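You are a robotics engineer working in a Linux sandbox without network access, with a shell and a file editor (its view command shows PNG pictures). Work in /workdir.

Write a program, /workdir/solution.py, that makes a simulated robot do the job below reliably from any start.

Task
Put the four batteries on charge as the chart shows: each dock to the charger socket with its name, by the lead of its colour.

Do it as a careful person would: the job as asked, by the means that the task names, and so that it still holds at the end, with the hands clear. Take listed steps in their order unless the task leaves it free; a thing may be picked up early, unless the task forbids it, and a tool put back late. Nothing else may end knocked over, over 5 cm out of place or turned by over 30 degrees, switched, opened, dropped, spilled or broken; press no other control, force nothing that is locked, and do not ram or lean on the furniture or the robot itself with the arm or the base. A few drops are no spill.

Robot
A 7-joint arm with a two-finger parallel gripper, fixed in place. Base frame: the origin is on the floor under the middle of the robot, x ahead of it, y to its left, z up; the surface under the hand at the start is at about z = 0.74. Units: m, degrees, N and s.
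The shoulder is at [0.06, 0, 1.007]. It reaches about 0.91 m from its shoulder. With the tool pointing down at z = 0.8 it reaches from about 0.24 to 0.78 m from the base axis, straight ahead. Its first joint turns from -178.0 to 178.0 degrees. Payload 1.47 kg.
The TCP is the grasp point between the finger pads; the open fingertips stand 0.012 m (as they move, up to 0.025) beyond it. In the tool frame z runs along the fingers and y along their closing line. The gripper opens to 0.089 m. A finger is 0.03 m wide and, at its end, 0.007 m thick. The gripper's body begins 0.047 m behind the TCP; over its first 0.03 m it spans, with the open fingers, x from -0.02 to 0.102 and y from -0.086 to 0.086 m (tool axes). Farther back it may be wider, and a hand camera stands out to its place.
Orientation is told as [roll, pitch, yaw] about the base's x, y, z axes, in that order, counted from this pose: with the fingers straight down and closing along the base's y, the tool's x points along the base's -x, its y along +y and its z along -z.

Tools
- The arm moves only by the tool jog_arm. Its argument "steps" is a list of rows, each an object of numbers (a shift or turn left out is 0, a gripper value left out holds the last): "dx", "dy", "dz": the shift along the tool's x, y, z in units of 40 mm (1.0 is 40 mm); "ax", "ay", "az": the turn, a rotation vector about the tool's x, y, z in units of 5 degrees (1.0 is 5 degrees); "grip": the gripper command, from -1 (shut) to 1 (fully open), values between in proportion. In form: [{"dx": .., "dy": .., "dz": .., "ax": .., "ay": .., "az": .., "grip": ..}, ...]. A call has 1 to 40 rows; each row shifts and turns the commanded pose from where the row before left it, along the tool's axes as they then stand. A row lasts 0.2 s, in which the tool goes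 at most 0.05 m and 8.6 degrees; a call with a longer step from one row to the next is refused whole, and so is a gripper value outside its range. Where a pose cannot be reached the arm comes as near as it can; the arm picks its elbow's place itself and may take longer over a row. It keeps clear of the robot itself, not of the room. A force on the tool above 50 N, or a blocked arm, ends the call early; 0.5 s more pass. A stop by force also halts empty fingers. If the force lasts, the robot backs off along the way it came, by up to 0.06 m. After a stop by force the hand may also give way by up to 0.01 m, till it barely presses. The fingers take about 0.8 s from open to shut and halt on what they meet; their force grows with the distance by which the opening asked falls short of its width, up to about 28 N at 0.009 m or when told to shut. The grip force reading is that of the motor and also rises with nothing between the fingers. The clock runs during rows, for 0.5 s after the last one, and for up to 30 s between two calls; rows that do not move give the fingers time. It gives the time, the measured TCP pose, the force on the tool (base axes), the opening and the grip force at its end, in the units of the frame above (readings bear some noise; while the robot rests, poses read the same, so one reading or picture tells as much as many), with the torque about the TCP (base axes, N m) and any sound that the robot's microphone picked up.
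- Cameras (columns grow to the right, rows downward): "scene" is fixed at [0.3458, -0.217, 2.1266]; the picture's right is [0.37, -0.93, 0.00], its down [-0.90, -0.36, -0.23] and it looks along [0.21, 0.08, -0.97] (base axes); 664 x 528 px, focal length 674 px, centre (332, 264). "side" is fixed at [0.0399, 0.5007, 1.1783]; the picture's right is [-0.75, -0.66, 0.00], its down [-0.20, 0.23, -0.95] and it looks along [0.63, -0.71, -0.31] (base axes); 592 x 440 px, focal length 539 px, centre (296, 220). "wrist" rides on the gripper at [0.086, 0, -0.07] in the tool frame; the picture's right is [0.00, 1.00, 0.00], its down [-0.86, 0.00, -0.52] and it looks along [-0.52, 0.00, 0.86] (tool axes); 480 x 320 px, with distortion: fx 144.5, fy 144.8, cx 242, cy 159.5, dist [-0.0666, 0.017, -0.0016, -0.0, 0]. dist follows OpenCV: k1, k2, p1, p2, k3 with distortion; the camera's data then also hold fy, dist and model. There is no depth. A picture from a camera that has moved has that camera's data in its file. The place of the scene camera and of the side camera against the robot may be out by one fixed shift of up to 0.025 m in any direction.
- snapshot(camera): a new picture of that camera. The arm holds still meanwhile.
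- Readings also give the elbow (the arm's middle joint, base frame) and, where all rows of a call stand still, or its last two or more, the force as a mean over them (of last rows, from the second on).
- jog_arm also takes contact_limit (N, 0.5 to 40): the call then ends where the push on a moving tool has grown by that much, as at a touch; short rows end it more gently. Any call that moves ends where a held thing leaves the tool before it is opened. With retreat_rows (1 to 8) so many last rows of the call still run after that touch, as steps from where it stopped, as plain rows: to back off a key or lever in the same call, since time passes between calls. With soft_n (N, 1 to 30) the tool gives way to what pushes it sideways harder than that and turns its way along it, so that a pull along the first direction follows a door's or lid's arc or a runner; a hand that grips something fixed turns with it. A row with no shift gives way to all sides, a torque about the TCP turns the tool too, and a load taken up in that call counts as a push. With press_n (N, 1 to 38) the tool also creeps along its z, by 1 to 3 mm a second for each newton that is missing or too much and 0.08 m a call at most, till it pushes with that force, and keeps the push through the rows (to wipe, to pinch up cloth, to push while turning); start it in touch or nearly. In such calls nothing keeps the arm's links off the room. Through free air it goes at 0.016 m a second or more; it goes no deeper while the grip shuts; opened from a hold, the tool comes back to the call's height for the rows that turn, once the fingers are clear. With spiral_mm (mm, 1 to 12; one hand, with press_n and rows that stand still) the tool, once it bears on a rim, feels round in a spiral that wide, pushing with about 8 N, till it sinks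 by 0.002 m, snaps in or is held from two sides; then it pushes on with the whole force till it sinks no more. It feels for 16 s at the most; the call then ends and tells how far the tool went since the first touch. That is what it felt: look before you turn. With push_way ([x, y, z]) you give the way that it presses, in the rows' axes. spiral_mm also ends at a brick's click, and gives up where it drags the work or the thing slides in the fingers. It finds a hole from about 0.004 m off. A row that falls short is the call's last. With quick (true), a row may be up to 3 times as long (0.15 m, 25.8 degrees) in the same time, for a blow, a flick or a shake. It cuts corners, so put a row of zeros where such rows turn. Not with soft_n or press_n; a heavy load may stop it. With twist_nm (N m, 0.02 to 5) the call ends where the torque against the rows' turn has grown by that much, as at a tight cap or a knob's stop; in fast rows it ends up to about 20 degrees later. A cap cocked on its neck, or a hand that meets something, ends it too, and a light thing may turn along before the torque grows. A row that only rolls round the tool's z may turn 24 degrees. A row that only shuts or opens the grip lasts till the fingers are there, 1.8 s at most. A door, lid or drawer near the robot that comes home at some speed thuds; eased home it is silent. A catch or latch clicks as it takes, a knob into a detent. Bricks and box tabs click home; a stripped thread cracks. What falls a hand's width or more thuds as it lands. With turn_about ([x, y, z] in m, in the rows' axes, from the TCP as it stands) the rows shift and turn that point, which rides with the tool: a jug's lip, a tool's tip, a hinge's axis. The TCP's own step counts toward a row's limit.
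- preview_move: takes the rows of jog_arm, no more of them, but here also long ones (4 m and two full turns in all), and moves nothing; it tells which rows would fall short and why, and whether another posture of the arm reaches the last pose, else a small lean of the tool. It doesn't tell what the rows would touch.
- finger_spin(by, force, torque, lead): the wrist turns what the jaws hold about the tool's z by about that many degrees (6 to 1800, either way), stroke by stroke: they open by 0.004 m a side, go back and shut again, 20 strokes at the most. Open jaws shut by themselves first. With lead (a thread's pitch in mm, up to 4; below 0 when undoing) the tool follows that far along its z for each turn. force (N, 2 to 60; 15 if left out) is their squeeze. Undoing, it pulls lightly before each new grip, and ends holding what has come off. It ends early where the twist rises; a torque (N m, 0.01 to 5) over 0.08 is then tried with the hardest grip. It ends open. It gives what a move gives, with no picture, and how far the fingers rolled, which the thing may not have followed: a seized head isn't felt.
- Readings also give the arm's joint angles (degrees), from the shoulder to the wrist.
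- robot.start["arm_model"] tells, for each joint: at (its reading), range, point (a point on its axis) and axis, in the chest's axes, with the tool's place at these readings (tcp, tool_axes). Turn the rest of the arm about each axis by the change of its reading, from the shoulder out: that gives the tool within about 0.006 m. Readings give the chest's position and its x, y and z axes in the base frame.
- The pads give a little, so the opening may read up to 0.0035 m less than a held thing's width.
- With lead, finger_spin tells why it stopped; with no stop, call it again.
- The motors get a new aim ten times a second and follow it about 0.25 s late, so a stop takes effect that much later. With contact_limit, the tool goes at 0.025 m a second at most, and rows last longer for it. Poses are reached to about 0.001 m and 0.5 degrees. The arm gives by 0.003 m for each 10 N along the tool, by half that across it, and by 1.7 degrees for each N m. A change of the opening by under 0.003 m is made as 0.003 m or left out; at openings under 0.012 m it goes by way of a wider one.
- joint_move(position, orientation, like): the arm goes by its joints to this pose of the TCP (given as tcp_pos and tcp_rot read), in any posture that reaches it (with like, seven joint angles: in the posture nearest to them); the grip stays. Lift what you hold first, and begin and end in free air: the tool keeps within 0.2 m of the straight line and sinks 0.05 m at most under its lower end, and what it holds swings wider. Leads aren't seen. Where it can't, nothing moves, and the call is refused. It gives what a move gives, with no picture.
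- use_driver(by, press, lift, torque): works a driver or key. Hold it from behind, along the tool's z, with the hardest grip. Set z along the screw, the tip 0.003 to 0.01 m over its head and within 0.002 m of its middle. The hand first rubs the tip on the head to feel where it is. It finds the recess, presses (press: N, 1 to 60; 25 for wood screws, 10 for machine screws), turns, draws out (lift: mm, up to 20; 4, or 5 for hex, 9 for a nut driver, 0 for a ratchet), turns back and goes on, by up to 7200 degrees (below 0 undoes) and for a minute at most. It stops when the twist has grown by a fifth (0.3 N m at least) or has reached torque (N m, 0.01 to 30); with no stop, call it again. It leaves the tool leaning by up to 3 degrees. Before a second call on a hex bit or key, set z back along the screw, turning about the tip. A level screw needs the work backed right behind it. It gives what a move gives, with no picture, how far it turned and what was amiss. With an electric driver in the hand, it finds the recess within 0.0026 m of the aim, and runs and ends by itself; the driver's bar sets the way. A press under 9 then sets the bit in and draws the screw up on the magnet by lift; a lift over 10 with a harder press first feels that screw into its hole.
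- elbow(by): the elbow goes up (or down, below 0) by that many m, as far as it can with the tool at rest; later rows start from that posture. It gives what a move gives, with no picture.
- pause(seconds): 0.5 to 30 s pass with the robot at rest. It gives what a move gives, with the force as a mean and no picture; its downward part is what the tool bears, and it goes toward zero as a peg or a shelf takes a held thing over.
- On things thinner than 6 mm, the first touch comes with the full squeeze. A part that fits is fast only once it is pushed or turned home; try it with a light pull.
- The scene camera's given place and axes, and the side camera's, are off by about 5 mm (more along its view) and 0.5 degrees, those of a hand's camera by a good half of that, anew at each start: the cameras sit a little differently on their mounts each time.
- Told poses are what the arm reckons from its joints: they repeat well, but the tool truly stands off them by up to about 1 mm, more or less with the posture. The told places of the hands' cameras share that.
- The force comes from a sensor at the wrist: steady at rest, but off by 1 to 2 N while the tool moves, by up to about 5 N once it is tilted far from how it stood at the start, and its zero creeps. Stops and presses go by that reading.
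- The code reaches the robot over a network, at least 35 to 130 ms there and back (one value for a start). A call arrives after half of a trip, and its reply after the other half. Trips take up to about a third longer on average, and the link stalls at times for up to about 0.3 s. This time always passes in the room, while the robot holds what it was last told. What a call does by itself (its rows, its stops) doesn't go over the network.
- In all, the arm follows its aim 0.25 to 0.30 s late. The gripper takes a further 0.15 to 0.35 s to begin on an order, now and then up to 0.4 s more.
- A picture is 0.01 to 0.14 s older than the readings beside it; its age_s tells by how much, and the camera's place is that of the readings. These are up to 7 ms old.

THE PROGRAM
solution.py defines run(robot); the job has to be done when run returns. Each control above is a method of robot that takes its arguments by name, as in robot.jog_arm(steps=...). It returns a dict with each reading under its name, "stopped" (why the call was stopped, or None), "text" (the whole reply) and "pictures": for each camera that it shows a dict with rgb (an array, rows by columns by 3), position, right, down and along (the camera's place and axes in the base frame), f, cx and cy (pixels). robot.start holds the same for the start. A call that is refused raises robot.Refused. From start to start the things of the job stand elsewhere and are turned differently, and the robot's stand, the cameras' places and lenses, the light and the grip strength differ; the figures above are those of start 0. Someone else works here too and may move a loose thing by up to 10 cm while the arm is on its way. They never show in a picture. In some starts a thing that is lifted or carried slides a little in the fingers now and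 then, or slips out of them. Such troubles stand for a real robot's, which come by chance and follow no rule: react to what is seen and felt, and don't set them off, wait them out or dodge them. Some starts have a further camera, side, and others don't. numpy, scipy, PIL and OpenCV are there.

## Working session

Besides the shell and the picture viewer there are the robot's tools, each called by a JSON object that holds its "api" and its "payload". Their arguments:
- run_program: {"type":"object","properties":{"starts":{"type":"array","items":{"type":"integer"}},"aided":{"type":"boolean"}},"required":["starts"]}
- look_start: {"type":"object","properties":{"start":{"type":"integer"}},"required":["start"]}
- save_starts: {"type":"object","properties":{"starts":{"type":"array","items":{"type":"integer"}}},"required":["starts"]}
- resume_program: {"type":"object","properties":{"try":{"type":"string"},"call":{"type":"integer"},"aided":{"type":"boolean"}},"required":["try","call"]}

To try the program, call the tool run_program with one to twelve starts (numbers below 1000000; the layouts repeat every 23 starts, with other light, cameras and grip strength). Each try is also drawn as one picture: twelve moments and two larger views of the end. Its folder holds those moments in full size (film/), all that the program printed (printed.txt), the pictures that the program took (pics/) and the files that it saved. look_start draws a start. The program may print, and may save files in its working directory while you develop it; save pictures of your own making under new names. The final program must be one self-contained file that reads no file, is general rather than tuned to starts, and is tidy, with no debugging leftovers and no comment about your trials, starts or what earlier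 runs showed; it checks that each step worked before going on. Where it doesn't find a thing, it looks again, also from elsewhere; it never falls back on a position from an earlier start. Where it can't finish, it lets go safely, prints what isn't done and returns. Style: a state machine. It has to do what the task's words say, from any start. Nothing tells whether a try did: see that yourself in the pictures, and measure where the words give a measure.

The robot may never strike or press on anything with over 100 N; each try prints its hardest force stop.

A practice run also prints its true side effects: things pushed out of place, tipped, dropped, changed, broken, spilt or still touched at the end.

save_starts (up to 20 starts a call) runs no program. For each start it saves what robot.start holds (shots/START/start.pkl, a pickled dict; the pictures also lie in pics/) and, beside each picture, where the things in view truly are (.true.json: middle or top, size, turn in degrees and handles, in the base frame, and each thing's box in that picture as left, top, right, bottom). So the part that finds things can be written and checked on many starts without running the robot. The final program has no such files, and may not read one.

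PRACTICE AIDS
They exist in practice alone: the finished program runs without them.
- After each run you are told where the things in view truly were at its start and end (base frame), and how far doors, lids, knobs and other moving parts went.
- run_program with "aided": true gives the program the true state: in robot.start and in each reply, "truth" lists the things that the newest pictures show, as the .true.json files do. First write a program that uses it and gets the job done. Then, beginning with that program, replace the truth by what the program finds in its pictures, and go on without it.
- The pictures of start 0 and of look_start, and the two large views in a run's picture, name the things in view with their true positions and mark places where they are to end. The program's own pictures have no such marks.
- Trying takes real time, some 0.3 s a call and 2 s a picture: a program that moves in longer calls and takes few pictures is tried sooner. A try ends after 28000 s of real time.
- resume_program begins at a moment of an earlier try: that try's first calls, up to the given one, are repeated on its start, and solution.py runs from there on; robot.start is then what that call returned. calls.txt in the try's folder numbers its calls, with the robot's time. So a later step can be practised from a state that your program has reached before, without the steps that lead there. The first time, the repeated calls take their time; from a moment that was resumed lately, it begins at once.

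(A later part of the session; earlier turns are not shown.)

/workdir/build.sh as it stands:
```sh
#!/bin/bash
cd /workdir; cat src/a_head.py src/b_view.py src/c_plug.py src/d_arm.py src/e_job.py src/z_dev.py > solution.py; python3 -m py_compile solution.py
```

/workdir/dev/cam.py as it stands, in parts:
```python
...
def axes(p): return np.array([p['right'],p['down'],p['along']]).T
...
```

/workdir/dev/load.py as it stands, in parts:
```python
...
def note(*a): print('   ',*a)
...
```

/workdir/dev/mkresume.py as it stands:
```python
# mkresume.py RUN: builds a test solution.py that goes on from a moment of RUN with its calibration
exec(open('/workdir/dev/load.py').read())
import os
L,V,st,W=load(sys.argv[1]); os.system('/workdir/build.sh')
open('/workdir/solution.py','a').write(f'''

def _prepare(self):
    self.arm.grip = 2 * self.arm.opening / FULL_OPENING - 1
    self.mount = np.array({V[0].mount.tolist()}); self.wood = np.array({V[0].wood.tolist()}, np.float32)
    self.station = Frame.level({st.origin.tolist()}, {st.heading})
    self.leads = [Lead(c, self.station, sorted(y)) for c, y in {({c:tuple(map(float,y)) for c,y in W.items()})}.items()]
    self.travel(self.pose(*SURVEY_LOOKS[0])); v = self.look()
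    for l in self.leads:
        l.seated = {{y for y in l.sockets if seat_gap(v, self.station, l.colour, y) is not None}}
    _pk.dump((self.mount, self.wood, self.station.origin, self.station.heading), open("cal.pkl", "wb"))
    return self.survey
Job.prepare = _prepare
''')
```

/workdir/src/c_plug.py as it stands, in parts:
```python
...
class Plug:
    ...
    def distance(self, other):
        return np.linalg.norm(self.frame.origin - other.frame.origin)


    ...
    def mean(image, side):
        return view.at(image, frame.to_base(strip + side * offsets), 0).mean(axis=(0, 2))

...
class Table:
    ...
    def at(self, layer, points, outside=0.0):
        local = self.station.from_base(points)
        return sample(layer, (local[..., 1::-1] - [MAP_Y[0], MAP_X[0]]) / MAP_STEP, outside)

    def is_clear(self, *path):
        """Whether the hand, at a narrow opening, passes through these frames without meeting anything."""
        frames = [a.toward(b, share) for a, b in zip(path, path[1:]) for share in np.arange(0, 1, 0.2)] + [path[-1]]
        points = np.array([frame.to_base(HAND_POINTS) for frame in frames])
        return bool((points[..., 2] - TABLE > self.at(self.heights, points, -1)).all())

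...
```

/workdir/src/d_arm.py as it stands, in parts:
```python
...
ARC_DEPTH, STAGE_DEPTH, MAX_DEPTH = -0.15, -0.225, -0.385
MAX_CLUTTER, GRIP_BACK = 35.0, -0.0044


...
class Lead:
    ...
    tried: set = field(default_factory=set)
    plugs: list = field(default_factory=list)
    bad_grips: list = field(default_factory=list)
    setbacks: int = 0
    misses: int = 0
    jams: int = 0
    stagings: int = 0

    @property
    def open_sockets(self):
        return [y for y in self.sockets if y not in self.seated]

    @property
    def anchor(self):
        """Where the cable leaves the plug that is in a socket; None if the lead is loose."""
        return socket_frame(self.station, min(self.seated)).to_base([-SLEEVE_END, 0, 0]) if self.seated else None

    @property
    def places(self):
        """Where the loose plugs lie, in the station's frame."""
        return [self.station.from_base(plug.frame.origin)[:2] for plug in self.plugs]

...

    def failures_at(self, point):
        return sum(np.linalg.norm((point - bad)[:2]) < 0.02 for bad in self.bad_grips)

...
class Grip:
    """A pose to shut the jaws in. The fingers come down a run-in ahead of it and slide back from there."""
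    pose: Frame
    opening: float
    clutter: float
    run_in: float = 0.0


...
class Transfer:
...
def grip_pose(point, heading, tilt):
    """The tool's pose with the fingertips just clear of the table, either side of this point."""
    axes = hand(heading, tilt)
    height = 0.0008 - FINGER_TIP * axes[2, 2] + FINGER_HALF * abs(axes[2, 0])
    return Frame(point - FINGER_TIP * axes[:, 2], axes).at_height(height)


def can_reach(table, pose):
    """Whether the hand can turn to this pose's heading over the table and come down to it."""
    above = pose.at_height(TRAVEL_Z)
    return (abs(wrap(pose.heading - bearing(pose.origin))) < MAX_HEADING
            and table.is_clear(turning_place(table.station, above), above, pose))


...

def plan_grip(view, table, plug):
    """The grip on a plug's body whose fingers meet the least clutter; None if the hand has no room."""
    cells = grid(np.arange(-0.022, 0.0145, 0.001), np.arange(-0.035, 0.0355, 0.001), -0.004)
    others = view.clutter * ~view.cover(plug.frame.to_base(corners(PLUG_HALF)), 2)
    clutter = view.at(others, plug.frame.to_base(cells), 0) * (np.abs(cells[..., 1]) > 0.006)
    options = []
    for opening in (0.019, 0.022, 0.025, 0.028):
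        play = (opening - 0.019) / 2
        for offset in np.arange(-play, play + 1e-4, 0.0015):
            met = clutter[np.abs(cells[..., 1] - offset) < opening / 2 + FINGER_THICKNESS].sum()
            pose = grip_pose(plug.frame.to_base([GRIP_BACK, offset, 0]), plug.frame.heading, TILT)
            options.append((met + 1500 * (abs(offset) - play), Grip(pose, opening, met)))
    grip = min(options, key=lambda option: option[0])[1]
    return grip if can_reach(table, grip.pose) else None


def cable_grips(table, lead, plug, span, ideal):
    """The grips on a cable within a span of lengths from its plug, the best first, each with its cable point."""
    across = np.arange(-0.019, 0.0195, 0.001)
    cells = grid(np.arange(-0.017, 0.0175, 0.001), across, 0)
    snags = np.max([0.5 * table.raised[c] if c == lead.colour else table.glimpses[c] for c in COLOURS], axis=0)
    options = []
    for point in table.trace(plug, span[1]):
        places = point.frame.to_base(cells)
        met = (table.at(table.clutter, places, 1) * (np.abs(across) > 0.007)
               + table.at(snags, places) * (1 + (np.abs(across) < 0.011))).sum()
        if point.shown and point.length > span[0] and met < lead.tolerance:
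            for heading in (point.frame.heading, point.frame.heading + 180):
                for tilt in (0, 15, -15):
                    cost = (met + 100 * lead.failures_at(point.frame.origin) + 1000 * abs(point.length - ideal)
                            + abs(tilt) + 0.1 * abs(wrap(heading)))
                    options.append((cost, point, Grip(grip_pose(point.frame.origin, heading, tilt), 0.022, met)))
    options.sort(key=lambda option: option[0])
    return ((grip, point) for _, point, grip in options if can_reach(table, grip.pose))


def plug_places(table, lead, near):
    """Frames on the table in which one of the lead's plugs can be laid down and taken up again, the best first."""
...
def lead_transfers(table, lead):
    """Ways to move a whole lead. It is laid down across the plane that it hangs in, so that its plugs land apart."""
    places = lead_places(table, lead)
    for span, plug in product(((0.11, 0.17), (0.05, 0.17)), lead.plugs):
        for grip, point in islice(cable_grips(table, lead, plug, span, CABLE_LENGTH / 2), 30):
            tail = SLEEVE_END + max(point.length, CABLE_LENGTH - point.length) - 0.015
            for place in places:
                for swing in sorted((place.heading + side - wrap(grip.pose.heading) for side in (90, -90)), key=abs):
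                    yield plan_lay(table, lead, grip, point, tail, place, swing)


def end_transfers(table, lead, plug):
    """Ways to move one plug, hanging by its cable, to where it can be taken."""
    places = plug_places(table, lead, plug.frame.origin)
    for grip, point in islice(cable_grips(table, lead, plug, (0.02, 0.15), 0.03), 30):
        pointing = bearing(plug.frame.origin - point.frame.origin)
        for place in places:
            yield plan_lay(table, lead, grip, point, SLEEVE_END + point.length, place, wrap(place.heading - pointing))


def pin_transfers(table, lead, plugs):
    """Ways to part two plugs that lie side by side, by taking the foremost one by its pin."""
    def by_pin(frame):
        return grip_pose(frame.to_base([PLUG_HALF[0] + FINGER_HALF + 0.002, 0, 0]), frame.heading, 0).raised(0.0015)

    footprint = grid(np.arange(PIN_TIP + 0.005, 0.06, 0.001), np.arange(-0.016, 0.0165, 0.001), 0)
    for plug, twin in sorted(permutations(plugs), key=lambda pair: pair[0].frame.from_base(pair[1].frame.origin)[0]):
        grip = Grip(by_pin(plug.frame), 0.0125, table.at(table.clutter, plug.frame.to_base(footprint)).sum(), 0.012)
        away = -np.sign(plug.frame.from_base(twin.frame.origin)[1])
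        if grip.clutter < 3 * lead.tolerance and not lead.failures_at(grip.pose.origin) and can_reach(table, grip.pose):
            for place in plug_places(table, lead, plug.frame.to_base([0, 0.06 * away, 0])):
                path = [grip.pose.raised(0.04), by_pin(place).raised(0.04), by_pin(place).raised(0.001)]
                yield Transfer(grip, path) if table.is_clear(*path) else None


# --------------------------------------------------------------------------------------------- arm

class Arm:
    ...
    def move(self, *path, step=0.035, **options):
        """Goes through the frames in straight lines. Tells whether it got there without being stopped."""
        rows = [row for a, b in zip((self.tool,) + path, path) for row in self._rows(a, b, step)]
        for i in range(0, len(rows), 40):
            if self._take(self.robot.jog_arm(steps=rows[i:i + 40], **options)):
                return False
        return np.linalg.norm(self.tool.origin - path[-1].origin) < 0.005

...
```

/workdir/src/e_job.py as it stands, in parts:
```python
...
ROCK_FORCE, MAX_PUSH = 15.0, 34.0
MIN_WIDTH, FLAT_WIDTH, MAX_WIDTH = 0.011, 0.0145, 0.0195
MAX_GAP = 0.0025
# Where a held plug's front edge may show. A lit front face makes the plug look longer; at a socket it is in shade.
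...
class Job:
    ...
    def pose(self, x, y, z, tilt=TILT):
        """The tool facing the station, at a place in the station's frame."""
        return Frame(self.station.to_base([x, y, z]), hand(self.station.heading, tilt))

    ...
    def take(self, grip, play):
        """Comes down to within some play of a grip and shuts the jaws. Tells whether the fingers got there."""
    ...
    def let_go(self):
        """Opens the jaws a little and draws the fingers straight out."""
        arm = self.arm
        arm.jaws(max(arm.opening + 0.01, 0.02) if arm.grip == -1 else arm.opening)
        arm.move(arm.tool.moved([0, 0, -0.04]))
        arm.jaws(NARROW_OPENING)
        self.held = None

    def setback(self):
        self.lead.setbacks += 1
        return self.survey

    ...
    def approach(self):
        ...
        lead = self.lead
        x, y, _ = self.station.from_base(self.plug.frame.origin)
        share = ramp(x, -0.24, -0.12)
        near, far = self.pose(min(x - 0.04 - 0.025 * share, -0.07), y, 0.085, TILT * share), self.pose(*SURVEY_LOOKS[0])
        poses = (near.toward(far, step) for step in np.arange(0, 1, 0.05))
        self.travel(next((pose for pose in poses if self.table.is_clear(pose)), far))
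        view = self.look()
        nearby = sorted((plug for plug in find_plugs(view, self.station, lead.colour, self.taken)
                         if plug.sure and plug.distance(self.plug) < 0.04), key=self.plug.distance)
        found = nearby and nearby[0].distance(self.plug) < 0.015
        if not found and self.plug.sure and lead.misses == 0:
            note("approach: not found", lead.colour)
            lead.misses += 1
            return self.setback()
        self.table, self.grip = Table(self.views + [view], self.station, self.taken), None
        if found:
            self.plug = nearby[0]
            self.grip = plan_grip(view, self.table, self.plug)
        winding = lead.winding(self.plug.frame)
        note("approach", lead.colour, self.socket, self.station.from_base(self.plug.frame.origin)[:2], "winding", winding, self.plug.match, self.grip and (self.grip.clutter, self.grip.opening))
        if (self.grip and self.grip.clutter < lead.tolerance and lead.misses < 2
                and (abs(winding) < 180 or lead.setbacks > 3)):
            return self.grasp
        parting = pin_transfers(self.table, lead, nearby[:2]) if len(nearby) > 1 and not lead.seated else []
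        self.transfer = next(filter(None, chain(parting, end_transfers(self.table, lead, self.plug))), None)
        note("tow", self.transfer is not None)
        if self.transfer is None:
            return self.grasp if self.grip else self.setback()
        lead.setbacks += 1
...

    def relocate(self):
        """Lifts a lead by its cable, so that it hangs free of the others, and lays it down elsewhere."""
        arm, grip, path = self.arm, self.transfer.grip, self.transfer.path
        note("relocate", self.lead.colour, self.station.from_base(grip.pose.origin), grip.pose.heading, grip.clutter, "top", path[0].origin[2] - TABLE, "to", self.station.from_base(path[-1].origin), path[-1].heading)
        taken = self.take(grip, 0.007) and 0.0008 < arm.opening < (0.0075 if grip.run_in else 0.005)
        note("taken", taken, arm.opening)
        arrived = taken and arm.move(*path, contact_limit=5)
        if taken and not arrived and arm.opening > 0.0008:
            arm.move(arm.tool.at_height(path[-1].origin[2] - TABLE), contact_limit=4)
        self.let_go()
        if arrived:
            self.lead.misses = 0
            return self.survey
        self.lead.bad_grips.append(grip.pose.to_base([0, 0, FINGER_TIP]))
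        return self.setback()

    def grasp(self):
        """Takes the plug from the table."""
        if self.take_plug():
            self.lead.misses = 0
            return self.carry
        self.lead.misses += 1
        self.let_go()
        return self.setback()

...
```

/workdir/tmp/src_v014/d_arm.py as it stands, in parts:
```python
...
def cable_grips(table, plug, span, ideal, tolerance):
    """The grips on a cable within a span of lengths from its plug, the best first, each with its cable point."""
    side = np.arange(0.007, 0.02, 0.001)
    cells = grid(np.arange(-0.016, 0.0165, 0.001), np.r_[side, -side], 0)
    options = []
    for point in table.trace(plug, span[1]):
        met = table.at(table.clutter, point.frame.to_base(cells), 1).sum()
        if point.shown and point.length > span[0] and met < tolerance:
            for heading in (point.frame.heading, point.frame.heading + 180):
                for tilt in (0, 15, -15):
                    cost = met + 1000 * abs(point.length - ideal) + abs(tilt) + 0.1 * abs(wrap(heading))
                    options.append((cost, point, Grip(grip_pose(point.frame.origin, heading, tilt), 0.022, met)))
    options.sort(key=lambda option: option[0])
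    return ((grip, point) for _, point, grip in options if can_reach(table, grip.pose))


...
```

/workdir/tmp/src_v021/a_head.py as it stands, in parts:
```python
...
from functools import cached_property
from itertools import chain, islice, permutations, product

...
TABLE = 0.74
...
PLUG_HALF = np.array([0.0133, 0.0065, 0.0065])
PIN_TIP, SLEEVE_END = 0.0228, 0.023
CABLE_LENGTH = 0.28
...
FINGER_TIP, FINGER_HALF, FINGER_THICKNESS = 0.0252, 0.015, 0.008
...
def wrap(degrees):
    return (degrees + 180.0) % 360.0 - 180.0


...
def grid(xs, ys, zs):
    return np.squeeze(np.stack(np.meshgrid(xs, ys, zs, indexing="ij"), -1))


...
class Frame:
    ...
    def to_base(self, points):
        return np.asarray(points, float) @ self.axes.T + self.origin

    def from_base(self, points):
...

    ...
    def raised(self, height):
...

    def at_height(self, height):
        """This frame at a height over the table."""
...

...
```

View /workdir/tmp/sheet.png

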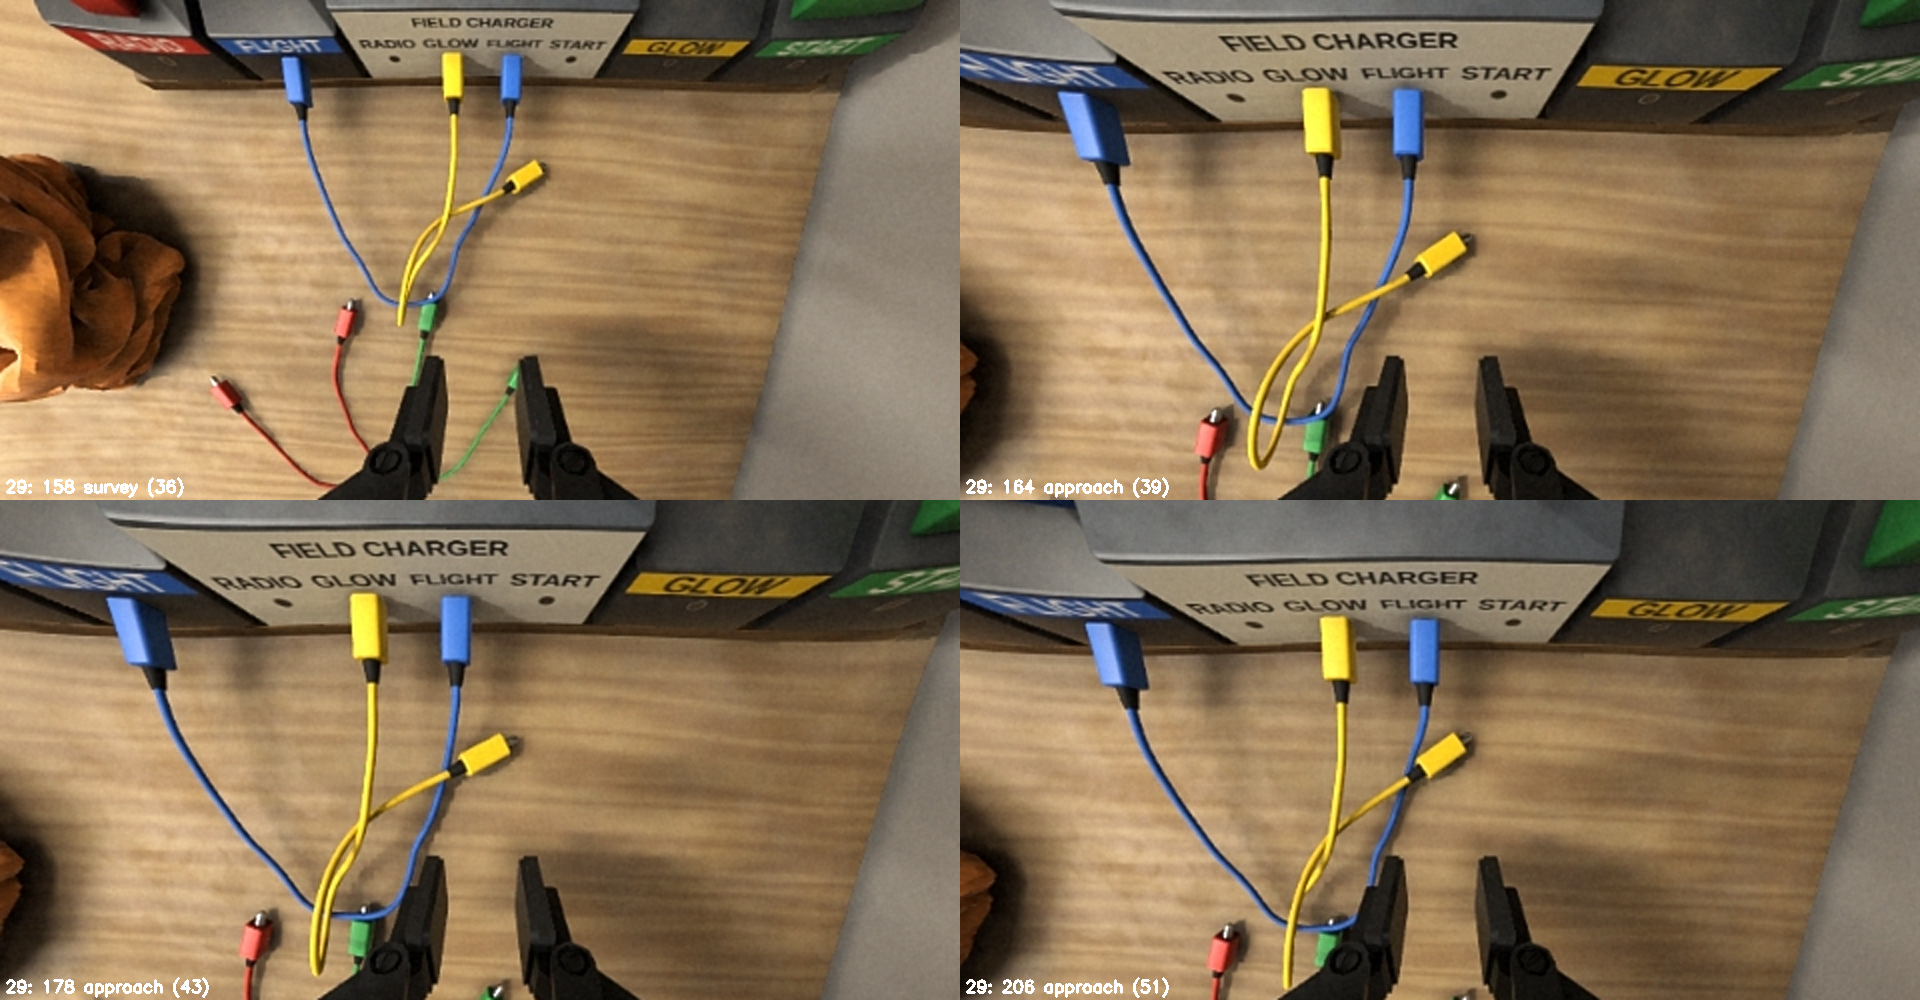

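```bash
cd /workdir; python3 - <<'EOF'
import re
p='src/d_arm.py'; s=open(p).read()
s=s.replace('''    @property
    def tolerance(self):
        """How much clutter the fingers may meet, which grows with each setback."""
        return MAX_CLUTTER + 10 * self.setbacks

''','')
s=s.replace('''def cable_grips(table, lead, plug, span, ideal):
    """The grips on a cable within a span of lengths from its plug, the best first, each with its cable point."""''',
'''def cable_grips(table, lead, plug, span, ideal, tolerance):
    """The grips on a cable within a span of lengths from its plug, the best first, each with its cable point."""''')
s=s.replace("met < lead.tolerance:","met < tolerance:")
s=s.replace("islice(cable_grips(table, lead, plug, span, CABLE_LENGTH / 2), 30)","islice(cable_grips(table, lead, plug, span, CABLE_LENGTH / 2, lead.tolerance), 30)")
s=s.replace("def end_transfers(table, lead, plug):","def end_transfers(table, lead, plug, tolerance):")
s=s.replace("(0.02, 0.15), 0.03), 30)","(0.02, 0.15), 0.03, tolerance), 30)")
s=s.replace('''    def failures_at(self, point):''','''    @property
    def tolerance(self):
        """How much clutter the fingers may meet, which grows with each setback."""
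        return MAX_CLUTTER + 10 * self.setbacks

    def failures_at(self, point):''')
old=s[s.index("def pin_transfers"):s.index("# --------------------------------------------------------------------------------------------- arm")]
new='''def pin_transfers(table, lead, plugs, tolerance):
    """Ways to move a plug by its pin. Of two that lie side by side, the foremost one is taken away from the other."""
    def by_pin(frame):
        return grip_pose(frame.to_base([PLUG_HALF[0] + FINGER_HALF + 0.002, 0, 0]), frame.heading, 0).raised(0.0015)

    middle = np.mean([plug.frame.origin for plug in plugs], axis=0)
    footprint = grid(np.arange(PIN_TIP + 0.005, 0.06, 0.001), np.arange(-0.016, 0.0165, 0.001), 0)
    for frame in sorted((plug.frame for plug in plugs), key=lambda frame: frame.from_base(middle)[0]):
        grip = Grip(by_pin(frame), 0.0125, table.at(table.clutter, frame.to_base(footprint)).sum(), 0.012)
        if grip.clutter < 3 * tolerance and not lead.failures_at(grip.pose.origin) and can_reach(table, grip.pose):
            for place in plug_places(table, lead, frame.to_base([0, -0.06 * np.sign(frame.from_base(middle)[1]), 0])):
                path = [grip.pose.raised(0.04), by_pin(place).raised(0.04), by_pin(place).raised(0.001)]
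                yield Transfer(grip, path) if table.is_clear(*path) else None


def plug_transfer(table, lead, plug, nearby, tolerance):
    """A way to move a plug that cannot be taken as it lies, given the lead's plugs that are seen there; or None."""
    by_cable = end_transfers(table, lead, plug, tolerance)
    by_pin = pin_transfers(table, lead, nearby, tolerance) if nearby else []
    return next(filter(None, chain(by_pin, by_cable) if len(nearby) > 1 else chain(by_cable, by_pin)), None)


'''
s=s.replace(old,new)
open(p,'w').write(s)
p='src/e_job.py'; s=open(p).read()
old=s[s.index("        if (self.grip and self.grip.clutter < lead.tolerance"):s.index("    def relocate(self):")]
new='''        direct = self.grip and lead.misses < 2 and (abs(winding) < 180 or lead.setbacks > 3)
        for tolerance in lead.tolerance * np.array([1, 1.5, 2.5, 4]):
            if direct and self.grip.clutter < tolerance:
                return self.grasp
            self.transfer = plug_transfer(self.table, lead, self.plug, nearby[:len(lead.open_sockets)], tolerance)
            note("tow", tolerance, self.transfer is not None)
            if self.transfer:
                lead.setbacks += 1
                return self.relocate
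        return self.grasp if self.grip else self.setback()

'''
s=s.replace(old,new)
open(p,'w').write(s)
p='src/a_head.py'; s=open(p).read()
s=s.replace("chain, islice, permutations, product","chain, islice, product")
open(p,'w').write(s)
EOF
./build.sh; cat dev/load.py; export OMP_NUM_THREADS=1; python3 dev/replay.py runs/021_start29 162 176 190 204 346 2>&1 | cut -c1-200
```

```text
import pickle,time,sys,glob
exec(''.join(open(f'/workdir/src/{n}.py').read() for n in 'a_head b_view c_plug d_arm e_job'.split()))
np.set_printoptions(precision=3,suppress=True,linewidth=200)
def note(*a): print('   ',*a)
def load(run):
    L=pickle.load(open(f'{run}/log.pkl','rb'))
    V=[View(l['pic'],Frame(l['p'],l['R']),l['w']) for l in L]
    V[3].mount=mount=rough_mount(V[0]); st=rough_station(V[3])
    mount,st=adjust(V[:5],mount,st); wood=wood_colour(V[0],st)
    for v in V: v.mount=mount; v.wood=wood
    return L,V,st,read_station(V[:5],st)
== 162
    survey 3 {'red': [(np.float64(-0.19268700941546546), np.float64(0.12481289152258562), -22.753278577477392, 0.8674209968772469, np.float64(-24.0)), (np.float64(-0.26930436335440117), np.float64(0.2
    touch {'yellow': ({'green', 'blue'}, set()), 'green': ({'yellow', 'blue'}, set())}
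    approach yellow -0.129 [-0.07  -0.035] winding -57.036915852047784 1.0809345141437763 (np.float32(15.657175), 0.025)
   -> grasp 3.5 s
== 176
    survey 3 {'red': [(np.float64(-0.19275104589555553), np.float64(0.12476701159188028), -22.15910680865978, 0.8907979830187164, np.float64(-24.0)), (np.float64(-0.26954888436203855), np.float64(0.25
    touch {'yellow': ({'green', 'blue'}, set()), 'green': ({'yellow', 'blue'}, set())}
    approach yellow -0.129 [-0.068 -0.033] winding -63.106204822565246 1.082410657395718 (np.float32(81.40796), 0.019)
    tow 35.0 False
    tow 52.5 False
   -> grasp 3.5 s
== 190
    survey 3 {'red': [(np.float64(-0.1928020866835516), np.float64(0.12448342649942165), -22.911290219568983, 0.8203044150781789, np.float64(-24.0)), (np.float64(-0.2681854052813208), np.float64(0.257
    touch {'yellow': ({'green', 'blue'}, set()), 'green': ({'yellow', 'blue'}, set())}
    approach yellow -0.129 [-0.063 -0.029] winding -58.64790400210978 1.0811617899251296 (np.float32(78.17536), 0.019)
    tow 35.0 False
    tow 52.5 False
   -> grasp 3.5 s
== 204
    survey 3 {'red': [(np.float64(-0.19271030400922115), np.float64(0.12457649866711971), -22.945965208763017, 0.8858705091542384, np.float64(-24.0)), (np.float64(-0.2699452162529137), np.float64(0.26
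    touch {'yellow': ({'green', 'blue'}, set()), 'green': ({'yellow', 'blue'}, set())}
    approach yellow -0.129 [-0.06  -0.028] winding -55.89240796238957 1.0797015708716529 (np.float32(96.05877), 0.019)
    tow 35.0 False
    tow 52.5 False
    tow 87.5 False
   -> grasp 3.5 s
== 346
    survey 3 {'yellow': [(np.float64(-0.053780560880903196), np.float64(-0.029590415448741508), -52.67517296158431, 1.0265533557421334, np.float64(-120.0))]}
    touch {'yellow': ({'blue'}, set())}
    approach yellow -0.129 [-0.055 -0.029] winding -52.231176102083836 1.0800387580309776 (np.float32(107.95187), 0.019)
    tow 35.0 False
    tow 52.5 False
    tow 87.5 False
   -> grasp 1.8 s
```

```bash
cd /workdir; export OMP_NUM_THREADS=1; cat > tmp/q1.py <<'EOF'
import sys
sys.argv=['x','runs/021_start29','190']
exec(open('/workdir/dev/replay.py').read())
T=j.table; f=j.plug.frame; lead=j.lead
footprint = grid(np.arange(PIN_TIP + 0.005, 0.06, 0.001), np.arange(-0.016, 0.0165, 0.001), 0)
print('pin clutter',T.at(T.clutter,f.to_base(footprint)).sum())
for flip in (0,180):
  for tilt in (0,10,20,-10):
    p=grip_pose(f.to_base([PLUG_HALF[0] + FINGER_HALF + 0.002, 0, 0]), f.heading+flip, tilt).raised(0.0015)
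    print(flip,tilt,can_reach(T,p))
for tol in (100,150,200):
    t=plug_transfer(T,lead,j.plug,[j.plug],tol); print(tol,t and (st.from_base(t.grip.pose.origin),t.grip.clutter,t.grip.pose.heading))
EOF
python3 tmp/q1.py | cut -c1-200 | tail -13
```

```text
   -> grasp 3.5 s
pin clutter 0.0
0 0 False
0 10 False
0 20 True
0 -10 False
180 0 False
180 10 False
180 20 False
180 -10 False
100 (array([-0.136,  0.06 ,  0.026]), np.float64(70.94679171287942), -28.70915177874096)
150 (array([-0.136,  0.06 ,  0.026]), np.float64(70.94679171287942), -28.70915177874096)
200 (array([-0.136,  0.06 ,  0.026]), np.float64(70.94679171287942), -28.70915177874096)
```

```bash
cd /workdir; export OMP_NUM_THREADS=1; python3 dev/mkresume.py runs/021_start29; tail -5 solution.py; sed -n 155,160p runs/021_start29/calls.txt | cut -c1-150
```

```text
    for l in self.leads:
        l.seated = {y for y in l.sockets if seat_gap(v, self.station, l.colour, y) is not None}
    _pk.dump((self.mount, self.wood, self.station.origin, self.station.heading), open("cal.pkl", "wb"))
    return self.survey
Job.prepare = _prepare
155 327.7 s jog_arm
156 327.8 s snapshot
157 329.6 s jog_arm
158 329.7 s snapshot
159 332.4 s jog_arm
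160 332.5 s snapshot
```

{"api": "resume_program", "payload": {"try": "021_start29", "call": 157, "aided": true}}

```text
start 29: the program ran to its end; ended at 784 s after 266 calls; force stops 0; side effects: none; picture: runs/022_start29/film.png
truly, at the start (base frame, m): red lead middle [0.496, -0.191, 0.745]; red plug middle [0.586, -0.136, 0.747], turned -74.0 degrees; red plug middle [0.604, -0.186, 0.747], turned -74.0 degrees; blue lead middle [0.471, 0.124, 0.743]; blue plug middle [0.576, 0.097, 0.746], turned -121.0 degrees; blue plug middle [0.545, 0.045, 0.746], turned -121.0 degrees; yellow lead middle [0.562, -0.186, 0.743]; yellow plug middle [0.669, -0.195, 0.746], turned -114.0 degrees; yellow plug middle [0.647, -0.251, 0.746], turned -111.0 degrees; green lead middle [0.515, -0.021, 0.743]; green plug middle [0.622, -0.024, 0.746], turned -108.0 degrees; green plug middle [0.604, -0.082, 0.746], turned -108.0 degrees
truly, at the end (base frame, m): red lead middle [0.604, 0.051, 0.759]; red plug middle [0.7, 0.127, 0.776], turned -90.0 degrees; red plug middle [0.701, -0.029, 0.775], turned -92.0 degrees; blue lead middle [0.605, -0.026, 0.757]; blue plug middle [0.701, 0.039, 0.775], turned -90.0 degrees; blue plug middle [0.701, -0.109, 0.776], turned -93.0 degrees; yellow lead middle [0.614, -0.153, 0.769]; yellow plug middle [0.701, -0.219, 0.776], turned 90.0 degrees; yellow plug middle [0.701, -0.07, 0.776], turned 91.0 degrees; green lead middle [0.606, -0.229, 0.758]; green plug middle [0.702, -0.15, 0.776], turned -90.0 degrees; green plug middle [0.702, -0.307, 0.775], turned -91.0 degrees; orange t-shirt middle [0.557, 0.274, 0.777], its own corners (two of the hem, then the upper outer ends) [[0.577, 0.219, 0.743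], [0.54, 0.273, 0.741], [0.574, 0.367, 0.741], [0.607, 0.295, 0.741]], the middle of its top edge [0.574, 0.313, 0.793], 17% lying open
All four docks are connected.
```

```bash
cd /workdir; ./build.sh; grep -v "^#" runs/022_start29/notes.txt | cut -c1-200 | grep -v "^survey\|^touch" | head -50
```

```text
approach yellow -0.129 [-0.07051 -0.03468] winding -56.05 1.077 [18.08 0.019]
approach yellow -0.129 [-0.06463 -0.03456] winding -58.57 1.083 [60.99 0.019]
tow 45 False
approach yellow -0.129 [-0.06057 -0.03229] winding -56.41 1.075 [90.24 0.019]
tow 55 False
tow 82.5 True
relocate yellow [-0.143 0.06015 0.02639] -8.474 73.61 top 0.1917 to [-0.1756 -0.004906 0.02839] -1.879
taken False 0
approach yellow -0.129 [-0.05889 -0.02955] winding -55.11 1.098 [104.1 0.019]
tow 75 False
tow 112.5 False
tow 187.5 True
relocate yellow [-0.112 0.04573 0.02639] -43.17 176.4 top 0.1818 to [-0.1495 -0.02817 0.02839] -30.05
taken True 0.0047
approach green -0.217 [-0.2448 -0.03567] winding -28.6 0.9772 [0 0.028]
held 0.002 0.0133
held 0.002 0.013
push green -0.217 home -0.4:1 -0.0:3 1.3:5 2.9:7 3.9:9 4.7:11 6.9:10 8.7:10 [-9.9 1.8 1.4]
gap green -0.217 -0.0006
approach green -0.06 [-0.171 0.003718] winding 89.41 0.9996 [0 0.028]
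held 0.0042 0.013
held 0.001 0.013
push green -0.06 home -0.7:0 0.4:0 1.5:2 2.3:4 3.8:6 4.7:9 5.7:11 7.8:10 9.7:11 [-11 0.1 1.8]
gap green -0.06 -0.0004
approach red 0.06 [-0.1925 0.1248] winding -22.1 0.9519 [0 0.028]
held 0.001 0.0133
held 0.0008 0.0133
push red 0.06 home -1.0:0 -0.1:0 1.2:3 2.1:5 3.9:5 5.3:8 6.9:8 9.1:8 [-8.1 -0.1 0.4]
gap red 0.06 0.0002
approach red 0.217 [-0.2371 0.2318] winding 102.9 0.9325 [0 0.028]
held 0.005 0.013
held 0.0016 0.0133
push red 0.217 home -0.6:0 -0.1:2 1.1:5 2.7:5 3.5:8 4.9:10 7.2:10 [-10.3 -0.9 0.3]
gap red 0.217 0.0016
approach yellow -0.129 [-0.06271 -0.03839] winding -68.55 1.097 [4.991 0.019]
tow 95 True
relocate yellow [-0.09419 0.04328 0.02639] -62.61 40.66 top 0.1768 to [-0.1518 -0.08918 0.02839] -28.96
taken True 0.004
approach yellow -0.129 [-0.06459 -0.04145] winding -75.2 1.076 [0 0.028]
tow 115 False
tow 172.5 True
relocate yellow [-0.1055 0.0656 0.02639] -33.26 137.7 top 0.2068 to [-0.1677 -0.0662 0.02839] 0.5575
taken True 0.0032
approach yellow -0.129 [-0.07227 -0.1224] winding -51.57 1.085 [0 0.028]
held 0.0022 0.013
held 0.001 0.013
push yellow -0.129 home -0.9:-0 1.3:-0 2.2:2 3.1:5 4.4:7 4.5:11 5.1:15 5.7:18 R 7.4:17 R 9.7:15 R [-13.4 2 0.1]
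gap yellow -0.129 -2.949e-17
inspect {0.217:0.0012 0.129:0.0008 0.06:0.0004 -0.02:0.0006 0.02:-2.949e-17 -0.06:-0.0004 -0.129:-2.949e-17 -0.217:-0.0004}
```

View /workdir/runs/022_start29/film.png

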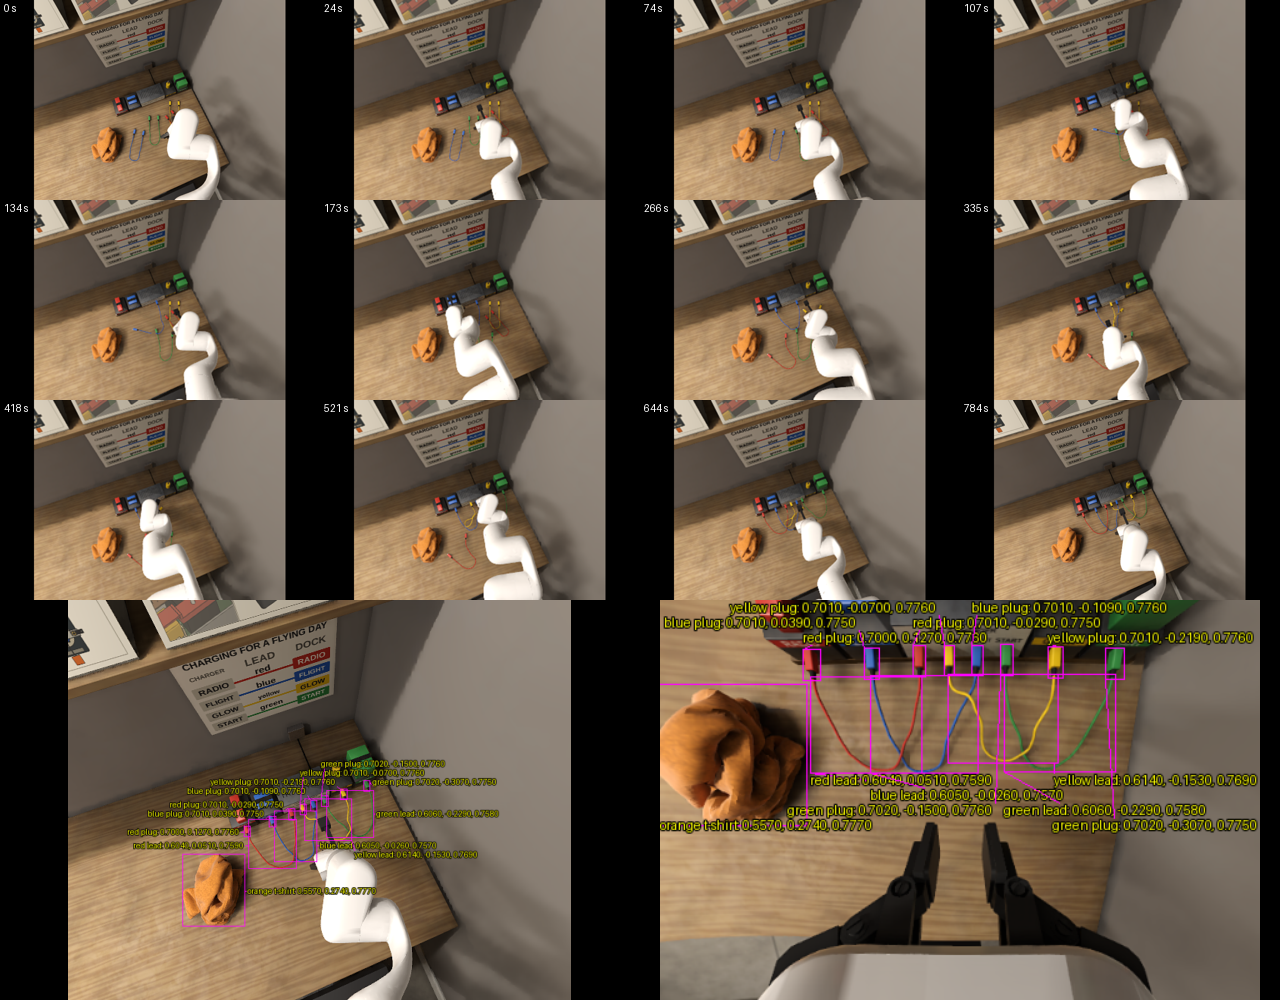

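```bash
cd /workdir; grep -n -A7 "^taken True" runs/022_start29/notes.txt | cut -c1-230; grep -B3 "^relocate" runs/022_start29/notes.txt | grep "pic" | cut -c1-60; grep "approach$\|<approach" runs/022_start29/notes.txt | cut -c1-40
```

```text
79:taken True 0.0047
80-#58 move t425 [0.6135 -0.0466 0.8369] [0.2 0.2 137.2] F [1.5 -0.7 -1.9] w 0.0047 27.9 q [11 25 -18 106 10 49 31 0.02] stopped in row 3: the force on the tool changed by as much as was asked; the commanded pose now lies on the r
81-#59 move t429 [0.612 -0.0465 0.7682] [0.2 0.3 137.1] F [-0.4 -0.2 2.5] w 0.0047 28.2 q [10 32 -16 108 12 40 29 0.02] 
82-#60 jaws t430 [0.6123 -0.0469 0.7682] [0.1 0.3 137.1] F [0.1 -1.3 3.1] w 0.0194 0 q [10 32 -16 108 12 40 29 0.02] 
83-#61 move t432 [0.6118 -0.0451 0.8076] [0.2 0.3 137.1] F [0.1 0.1 0.2] w 0.0194 0.1 q [11 28 -17 107 11 45 30 0.02] 
84-#62 jaws t433 [0.612 -0.0452 0.8078] [0.2 0.3 137.1] F [0.2 0.1 -0.1] w 0.0295 0.1 q [11 28 -17 107 11 45 30 0.02] 
85-#63 move t436 [0.5256 -0.0906 0.9097] [-0.5 17.1 179.7] F [0.5 0.3 0.7] w 0.0295 0 q [0 -4 -12 137 5 30 -16 -0.01] 
86-#64 pic 17 look<look<survey
--
256:taken True 0.004
257-#201 move t666 [0.6281 -0.0481 0.8283] [-0.1 0 117.4] F [1.9 -0.2 -2.3] w 0.004 28 q [15 30 -23 102 15 50 47 0.03] stopped in row 3: the force on the tool changed by as much as was asked; the commanded pose now lies on the row
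258-#202 move t670 [0.6273 -0.049 0.769] [0 0 117.3] F [-0.4 -0.4 1.3] w 0.004 27.6 q [13 36 -21 103 18 43 46 0.03] 
259-#203 jaws t671 [0.6272 -0.0491 0.7687] [0 0 117.3] F [-0.7 -0.6 2.3] w 0.0194 0 q [13 36 -21 103 18 43 46 0.03] 
260-#204 move t672 [0.6271 -0.0485 0.8087] [0 0 117.3] F [-0.3 0 0] w 0.0202 0 q [14 32 -22 103 15 47 47 0.03] 
261-#205 jaws t673 [0.6269 -0.049 0.8087] [0 0 117.3] F [0 0.2 0.6] w 0.0299 0 q [14 31 -22 103 15 47 47 0.03] 
262-#206 move t677 [0.5256 -0.0895 0.9091] [0 17.2 180] F [-0.3 0.5 0.5] w 0.0299 0.1 q [1 -4 -13 138 4 29 -15 -0.01] 
263-#207 settle t678 [0.526 -0.0894 0.909] [0 17.2 180] F [-0.3 0.1 0.6] w 0.0299 0 q [1 -4 -13 138 4 29 -15 -0.01] 
--
281:taken True 0.0032
282-#219 move t716 [0.5482 -0.1556 0.7683] [-0.1 -0.1 -179.5] F [0.2 -0.2 0.9] w 0.0032 27.9 q [0 26 -17 118 13 36 -27 -0.02] 
283-#220 jaws t718 [0.5482 -0.1555 0.7684] [-0.1 -0.1 -179.5] F [-0.2 0.1 0.4] w 0.0202 0.1 q [0 26 -17 118 13 36 -27 -0.02] 
284-#221 move t718 [0.5483 -0.1559 0.8084] [-0.1 -0.1 -179.4] F [-0.4 -0.2 0] w 0.0202 0 q [0 22 -19 117 10 41 -25 -0.01] 
285-#222 jaws t720 [0.5485 -0.156 0.8084] [-0.1 0 -179.4] F [0.1 0.1 0.1] w 0.0299 0.1 q [0 22 -19 117 10 41 -25 -0.01] 
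286-#223 move t722 [0.5254 -0.088 0.9096] [0.3 17.1 -180] F [0.3 -0.2 0.3] w 0.0299 0 q [6 -5 -18 138 3 29 -14 -0.01] 
287-#224 settle t723 [0.5254 -0.0895 0.9092] [0.3 17 180] F [0 0.2 0.3] w 0.0299 0 q [6 -4 -18 138 3 29 -14 -0.01] 
288-#225 pic 55 look<look<survey
#196 pic 50 look<look<approach
#10 pic 4 look<look<approach
#24 pic 8 look<look<approach
#38 pic 12 look<look<approach
#53 pic 16 look<look<approach
#70 pic 20 look<look<approach
#100 pic 27 look<look<approach
#131 pic 34 look<look<approach
#166 pic 43 look<look<approach
#196 pic 50 look<look<approach
#214 pic 54 look<look<approach
#231 pic 58 look<look<approach
```

```bash
cd /workdir; python3 - <<'EOF'
p='src/d_arm.py'; s=open(p).read()
s=s.replace("MAX_CLUTTER, GRIP_BACK = 35.0, -0.0044\n","""MAX_CLUTTER, GRIP_BACK, GRIP_FRONT = 35.0, -0.0044, 0.019
MIN_WIDTH, FLAT_WIDTH, MAX_WIDTH = 0.011, 0.0145, 0.0195
EMPTY_WIDTH, CABLE_WIDTH, PIN_WIDTH = 0.0008, 0.005, 0.0075
""")
s=s.replace('''    """A pose to shut the jaws in. The fingers come down a run-in ahead of it and slide back from there."""
    pose: Frame
    opening: float
    clutter: float
    run_in: float = 0.0
''','''    """A pose to shut the jaws in, on something no thicker than a width. The fingers come down a run-in ahead of it."""
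    pose: Frame
    opening: float
    clutter: float
    width: float = MAX_WIDTH
    run_in: float = 0.0
''')
s=s.replace('''def plan_grip(view, table, plug):
    """The grip on a plug's body whose fingers meet the least clutter; None if the hand has no room."""
    cells = grid(np.arange(-0.022, 0.0145, 0.001), np.arange(-0.035, 0.0355, 0.001), -0.004)
''','''def body_grip(view, table, plug, along):
    """The grip at a place along a plug's body whose fingers meet the least clutter; None if the hand has no room."""
    cells = grid(along + np.arange(-0.0176, 0.019, 0.001), np.arange(-0.035, 0.0355, 0.001), -0.004)
''')
s=s.replace("plug.frame.to_base([GRIP_BACK, offset, 0])","plug.frame.to_base([along, offset, 0])")
s=s.replace('''def cable_grips(''','''def pin_grip(table, plug):
    """The grip on a plug's pin, slid onto it from the front; None if the hand has no room."""
    pose = grip_pose(plug.frame.to_base([PLUG_HALF[0] + FINGER_HALF + 0.002, 0, 0]), plug.frame.heading, 0)
    footprint = grid(np.arange(PIN_TIP + 0.005, 0.06, 0.001), np.arange(-0.016, 0.0165, 0.001), 0)
    met = table.at(table.clutter, plug.frame.to_base(footprint)).sum() / 3
    return Grip(pose.raised(0.0015), 0.0125, met, PIN_WIDTH, run_in=0.012) if can_reach(table, pose) else None


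def cable_grips(''',1)
s=s.replace('''                    cost = (met + 100 * lead.failures_at(point.frame.origin) + 1000 * abs(point.length - ideal)
                            + abs(tilt) + 0.1 * abs(wrap(heading)))
                    options.append((cost, point, Grip(grip_pose(point.frame.origin, heading, tilt), 0.022, met)))
''','''                    cost = (met + 100 * lead.failures_at(point.frame.origin) + 1000 * abs(point.length - ideal)
                            + abs(tilt) + 0.1 * abs(wrap(heading)))
                    grip = Grip(grip_pose(point.frame.origin, heading, tilt), 0.022, met, CABLE_WIDTH)
                    options.append((cost, point, grip))
''')
old=s[s.index("def pin_transfers"):s.index("# --------------------------------------------------------------------------------------------- arm")]
new='''def front_transfers(view, table, lead, plugs, tolerance):
    """Ways to move a plug by its front end. Of two side by side, the foremost one is taken away from the other."""
    middle = np.mean([plug.frame.origin for plug in plugs], axis=0)
    for plug in sorted(plugs, key=lambda plug: plug.frame.from_base(middle)[0]):
        frame = plug.frame
        aside = frame.to_base([0, -0.06 * np.sign(frame.from_base(middle)[1]), 0])
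        for grip in (body_grip(view, table, plug, GRIP_FRONT), pin_grip(table, plug)):
            if grip and grip.clutter < tolerance and not lead.failures_at(grip.pose.origin):
                for place in plug_places(table, lead, aside):
                    end = Frame(place.to_base(frame.from_base(grip.pose.origin)),
                                place.axes @ frame.axes.T @ grip.pose.axes)
                    path = [grip.pose.raised(0.04), end.raised(0.04), end.raised(0.001)]
                    yield Transfer(grip, path) if table.is_clear(*path) else None


def plug_transfer(view, table, lead, plug, nearby, tolerance):
    """A way to move a plug that cannot be taken as it lies, given the lead's plugs that show near it; or None."""
    by_cable = end_transfers(table, lead, plug, tolerance)
    by_front = front_transfers(view, table, lead, nearby, tolerance) if nearby else []
    return next(filter(None, chain(by_front, by_cable) if len(nearby) > 1 else chain(by_cable, by_front)), None)


'''
s=s.replace(old,new)
open(p,'w').write(s)
p='src/e_job.py'; s=open(p).read()
s=s.replace("MIN_WIDTH, FLAT_WIDTH, MAX_WIDTH = 0.011, 0.0145, 0.0195\n","")
s=s.replace("plan_grip(view, self.table, self.plug)","body_grip(view, self.table, self.plug, GRIP_BACK)")
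s=s.replace('''                         if plug.sure and plug.distance(self.plug) < 0.04), key=self.plug.distance)
''','''                         if plug.sure and plug.distance(self.plug) < 0.04),
                        key=self.plug.distance)[:len(lead.open_sockets)]
''')
s=s.replace("plug_transfer(self.table, lead, self.plug, nearby[:len(lead.open_sockets)], tolerance)","plug_transfer(view, self.table, lead, self.plug, nearby, tolerance)")
old=s[s.index("        taken = self.take(grip, 0.007)"):s.index("    def grasp(self):")]
new='''        taken = self.take(grip, 0.007) and EMPTY_WIDTH < arm.opening < grip.width
        note("taken", taken, arm.opening)
        arrived = taken and arm.move(*path, contact_limit=5)
        if taken and not arrived and arm.opening > EMPTY_WIDTH:
            arm.move(arm.tool.at_height(path[-1].origin[2] - TABLE), contact_limit=4)
        self.let_go()
        if taken:
            self.lead.misses = 0
        if arrived:
            return self.survey
        note("not arrived")
        self.lead.bad_grips.append(grip.pose.origin)
        return self.setback()

'''
s=s.replace(old,new)
s=s.replace('"""Lifts a lead by its cable, so that it hangs free of the others, and lays it down elsewhere."""','"""Lifts a lead, or one end of it, free of the others and lays it down elsewhere."""')
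open(p,'w').write(s)
EOF
grep -n "plan_grip\|pin_transfers\|bad_grips\|failures_at" src/[a-e]_*.py dev/*.py | cut -c1-170
```

```text
src/d_arm.py:19:    bad_grips: list = field(default_factory=list)
src/d_arm.py:44:    def failures_at(self, point):
src/d_arm.py:45:        return sum(np.linalg.norm((point - bad)[:2]) < 0.02 for bad in self.bad_grips)
src/d_arm.py:147:                    cost = (met + 100 * lead.failures_at(point.frame.origin) + 1000 * abs(point.length - ideal)
src/d_arm.py:227:            if grip and grip.clutter < tolerance and not lead.failures_at(grip.pose.origin):
src/e_job.py:310:        self.lead.bad_grips.append(grip.pose.origin)
```

```bash
cd /workdir; export OMP_NUM_THREADS=1; python3 - <<'EOF'
p='src/d_arm.py'; s=open(p).read()
s=s.replace('''        for grip in (body_grip(view, table, plug, GRIP_FRONT), pin_grip(table, plug)):
            if grip and grip.clutter < tolerance and not lead.failures_at(grip.pose.origin):
''','''        grips = filter(None, (body_grip(view, table, plug, GRIP_FRONT), pin_grip(table, plug)))
        for grip in sorted(grips, key=lambda grip: grip.clutter):
            if grip.clutter < tolerance and not lead.failures_at(grip.pose.origin):
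''')
open(p,'w').write(s)
EOF
./build.sh; python3 dev/replay.py runs/021_start29 176 190 204 346 2>&1 | grep -v "survey\|touch" | cut -c1-200; ls runs | tr '\n' ' '; grep -l "tow True" runs/01[7-9]*/notes.txt | head -20
```

```text
== 176
    approach yellow -0.129 [-0.068 -0.033] winding -63.106204822565246 1.082410657395718 (np.float32(81.40796), 0.019)
    tow 35.0 True
   -> relocate 3.8 s
      yellow [-0.063 -0.042  0.03 ] -63 clutter 0 run-in 0.0 top 0.07 -> [-0.072 -0.097  0.031] -42
== 190
    approach yellow -0.129 [-0.063 -0.029] winding -58.64790400210978 1.0811617899251296 (np.float32(78.17536), 0.019)
    tow 35.0 True
   -> relocate 3.7 s
      yellow [-0.057 -0.038  0.03 ] -59 clutter 0 run-in 0.0 top 0.07 -> [-0.072 -0.097  0.031] -42
== 204
    approach yellow -0.129 [-0.06  -0.028] winding -55.89240796238957 1.0797015708716529 (np.float32(96.05877), 0.019)
    tow 35.0 True
   -> relocate 3.7 s
      yellow [-0.055 -0.037  0.03 ] -56 clutter 1 run-in 0.0 top 0.07 -> [-0.073 -0.098  0.031] -42
== 346
    approach yellow -0.129 [-0.055 -0.029] winding -52.231176102083836 1.0800387580309776 (np.float32(107.95187), 0.019)
    tow 35.0 False
    tow 52.5 False
    tow 87.5 False
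   -> grasp 1.9 s
003_start0 004_start0 005_start0 006_start0 006_start1 006_start10 006_start11 006_start2 006_start3 006_start4 006_start5 006_start6 006_start7 006_start8 006_start9 007_start0 007_start1 007_start7 008_start0 009_start0 010_start0 010_start4 010_start9 011_start0 012_start0 013_start0 014_start12 014_start17 014_start2 014_start9 015_start9 016_start0 017_start12 017_start13 017_start17 017_start2 018_start2 019_start2 020_start14 020_start15 020_start16 020_start18 020_start19 020_start20 020_start21 020_start22 021_start23 021_start24 021_start26 021_start27 021_start28 021_start29 021_start30 021_start31 022_start29 runs/017_start12/notes.txt
runs/017_start13/notes.txt
runs/017_start17/notes.txt
runs/017_start2/notes.txt
runs/019_start2/notes.txt
```

```bash
cd /workdir; export OMP_NUM_THREADS=1; head -3 runs/019_start2/calls.txt; grep -v "^#" runs/019_start2/notes.txt | cut -c1-200 | head -12; grep -n -B2 "^tow" runs/017_start2/notes.txt | grep "pic" | cut -c1-50 | head -20; python3 dev/mkresume.py runs/021_start29
```

```text
1 3.2 s jog_arm
2 6.7 s jog_arm
3 7.5 s jog_arm
survey 3 {green:[[-0.2391 0.0142 119.3 1.123 0] [-0.2921 0.02892 161.1 0.9292 42]]}
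touch {}
approach green -0.217 [-0.2393 0.02221] winding -7.396 1.013 [258.6 0.019]
tow True
relocate green [-0.2059 -0.0005233 0.02819] -14.59 0 top 0.0675 to [-0.1997 -0.05 0.02919] -0.01991
taken True 0.0056
survey 3 {green:[[-0.2333 0.01459 14.4 1.01 -12] [-0.2305 -0.04924 -2.522 1.008 30]]}
touch {}
approach green -0.217 [-0.2331 0.01449] winding 16.33 1.02 [6.74 0.028]
held 0.0018 0.0132
held 0.0012 0.0132
push green -0.217 home -1.0:0 0.3:1 1.1:4 2.3:6 3.7:8 4.2:9 4.9:13 5.8:15 R [-7.5 1.5 -0.4]
154-#127 pic 36 look<look<approach
183-#150 pic 44 look<look<approach
355-#290 pic 82 look<look<approach
418-#340 pic 95 look<look<approach
430-#348 pic 99 look<look<approach
469-#378 pic 107 look<look<approach
481-#386 pic 111 look<look<approach
547-#437 pic 126 look<look<approach
583-#464 pic 136 look<look<approach
595-#472 pic 140 look<look<approach
631-#499 pic 150 look<look<approach
667-#526 pic 160 look<look<approach
```

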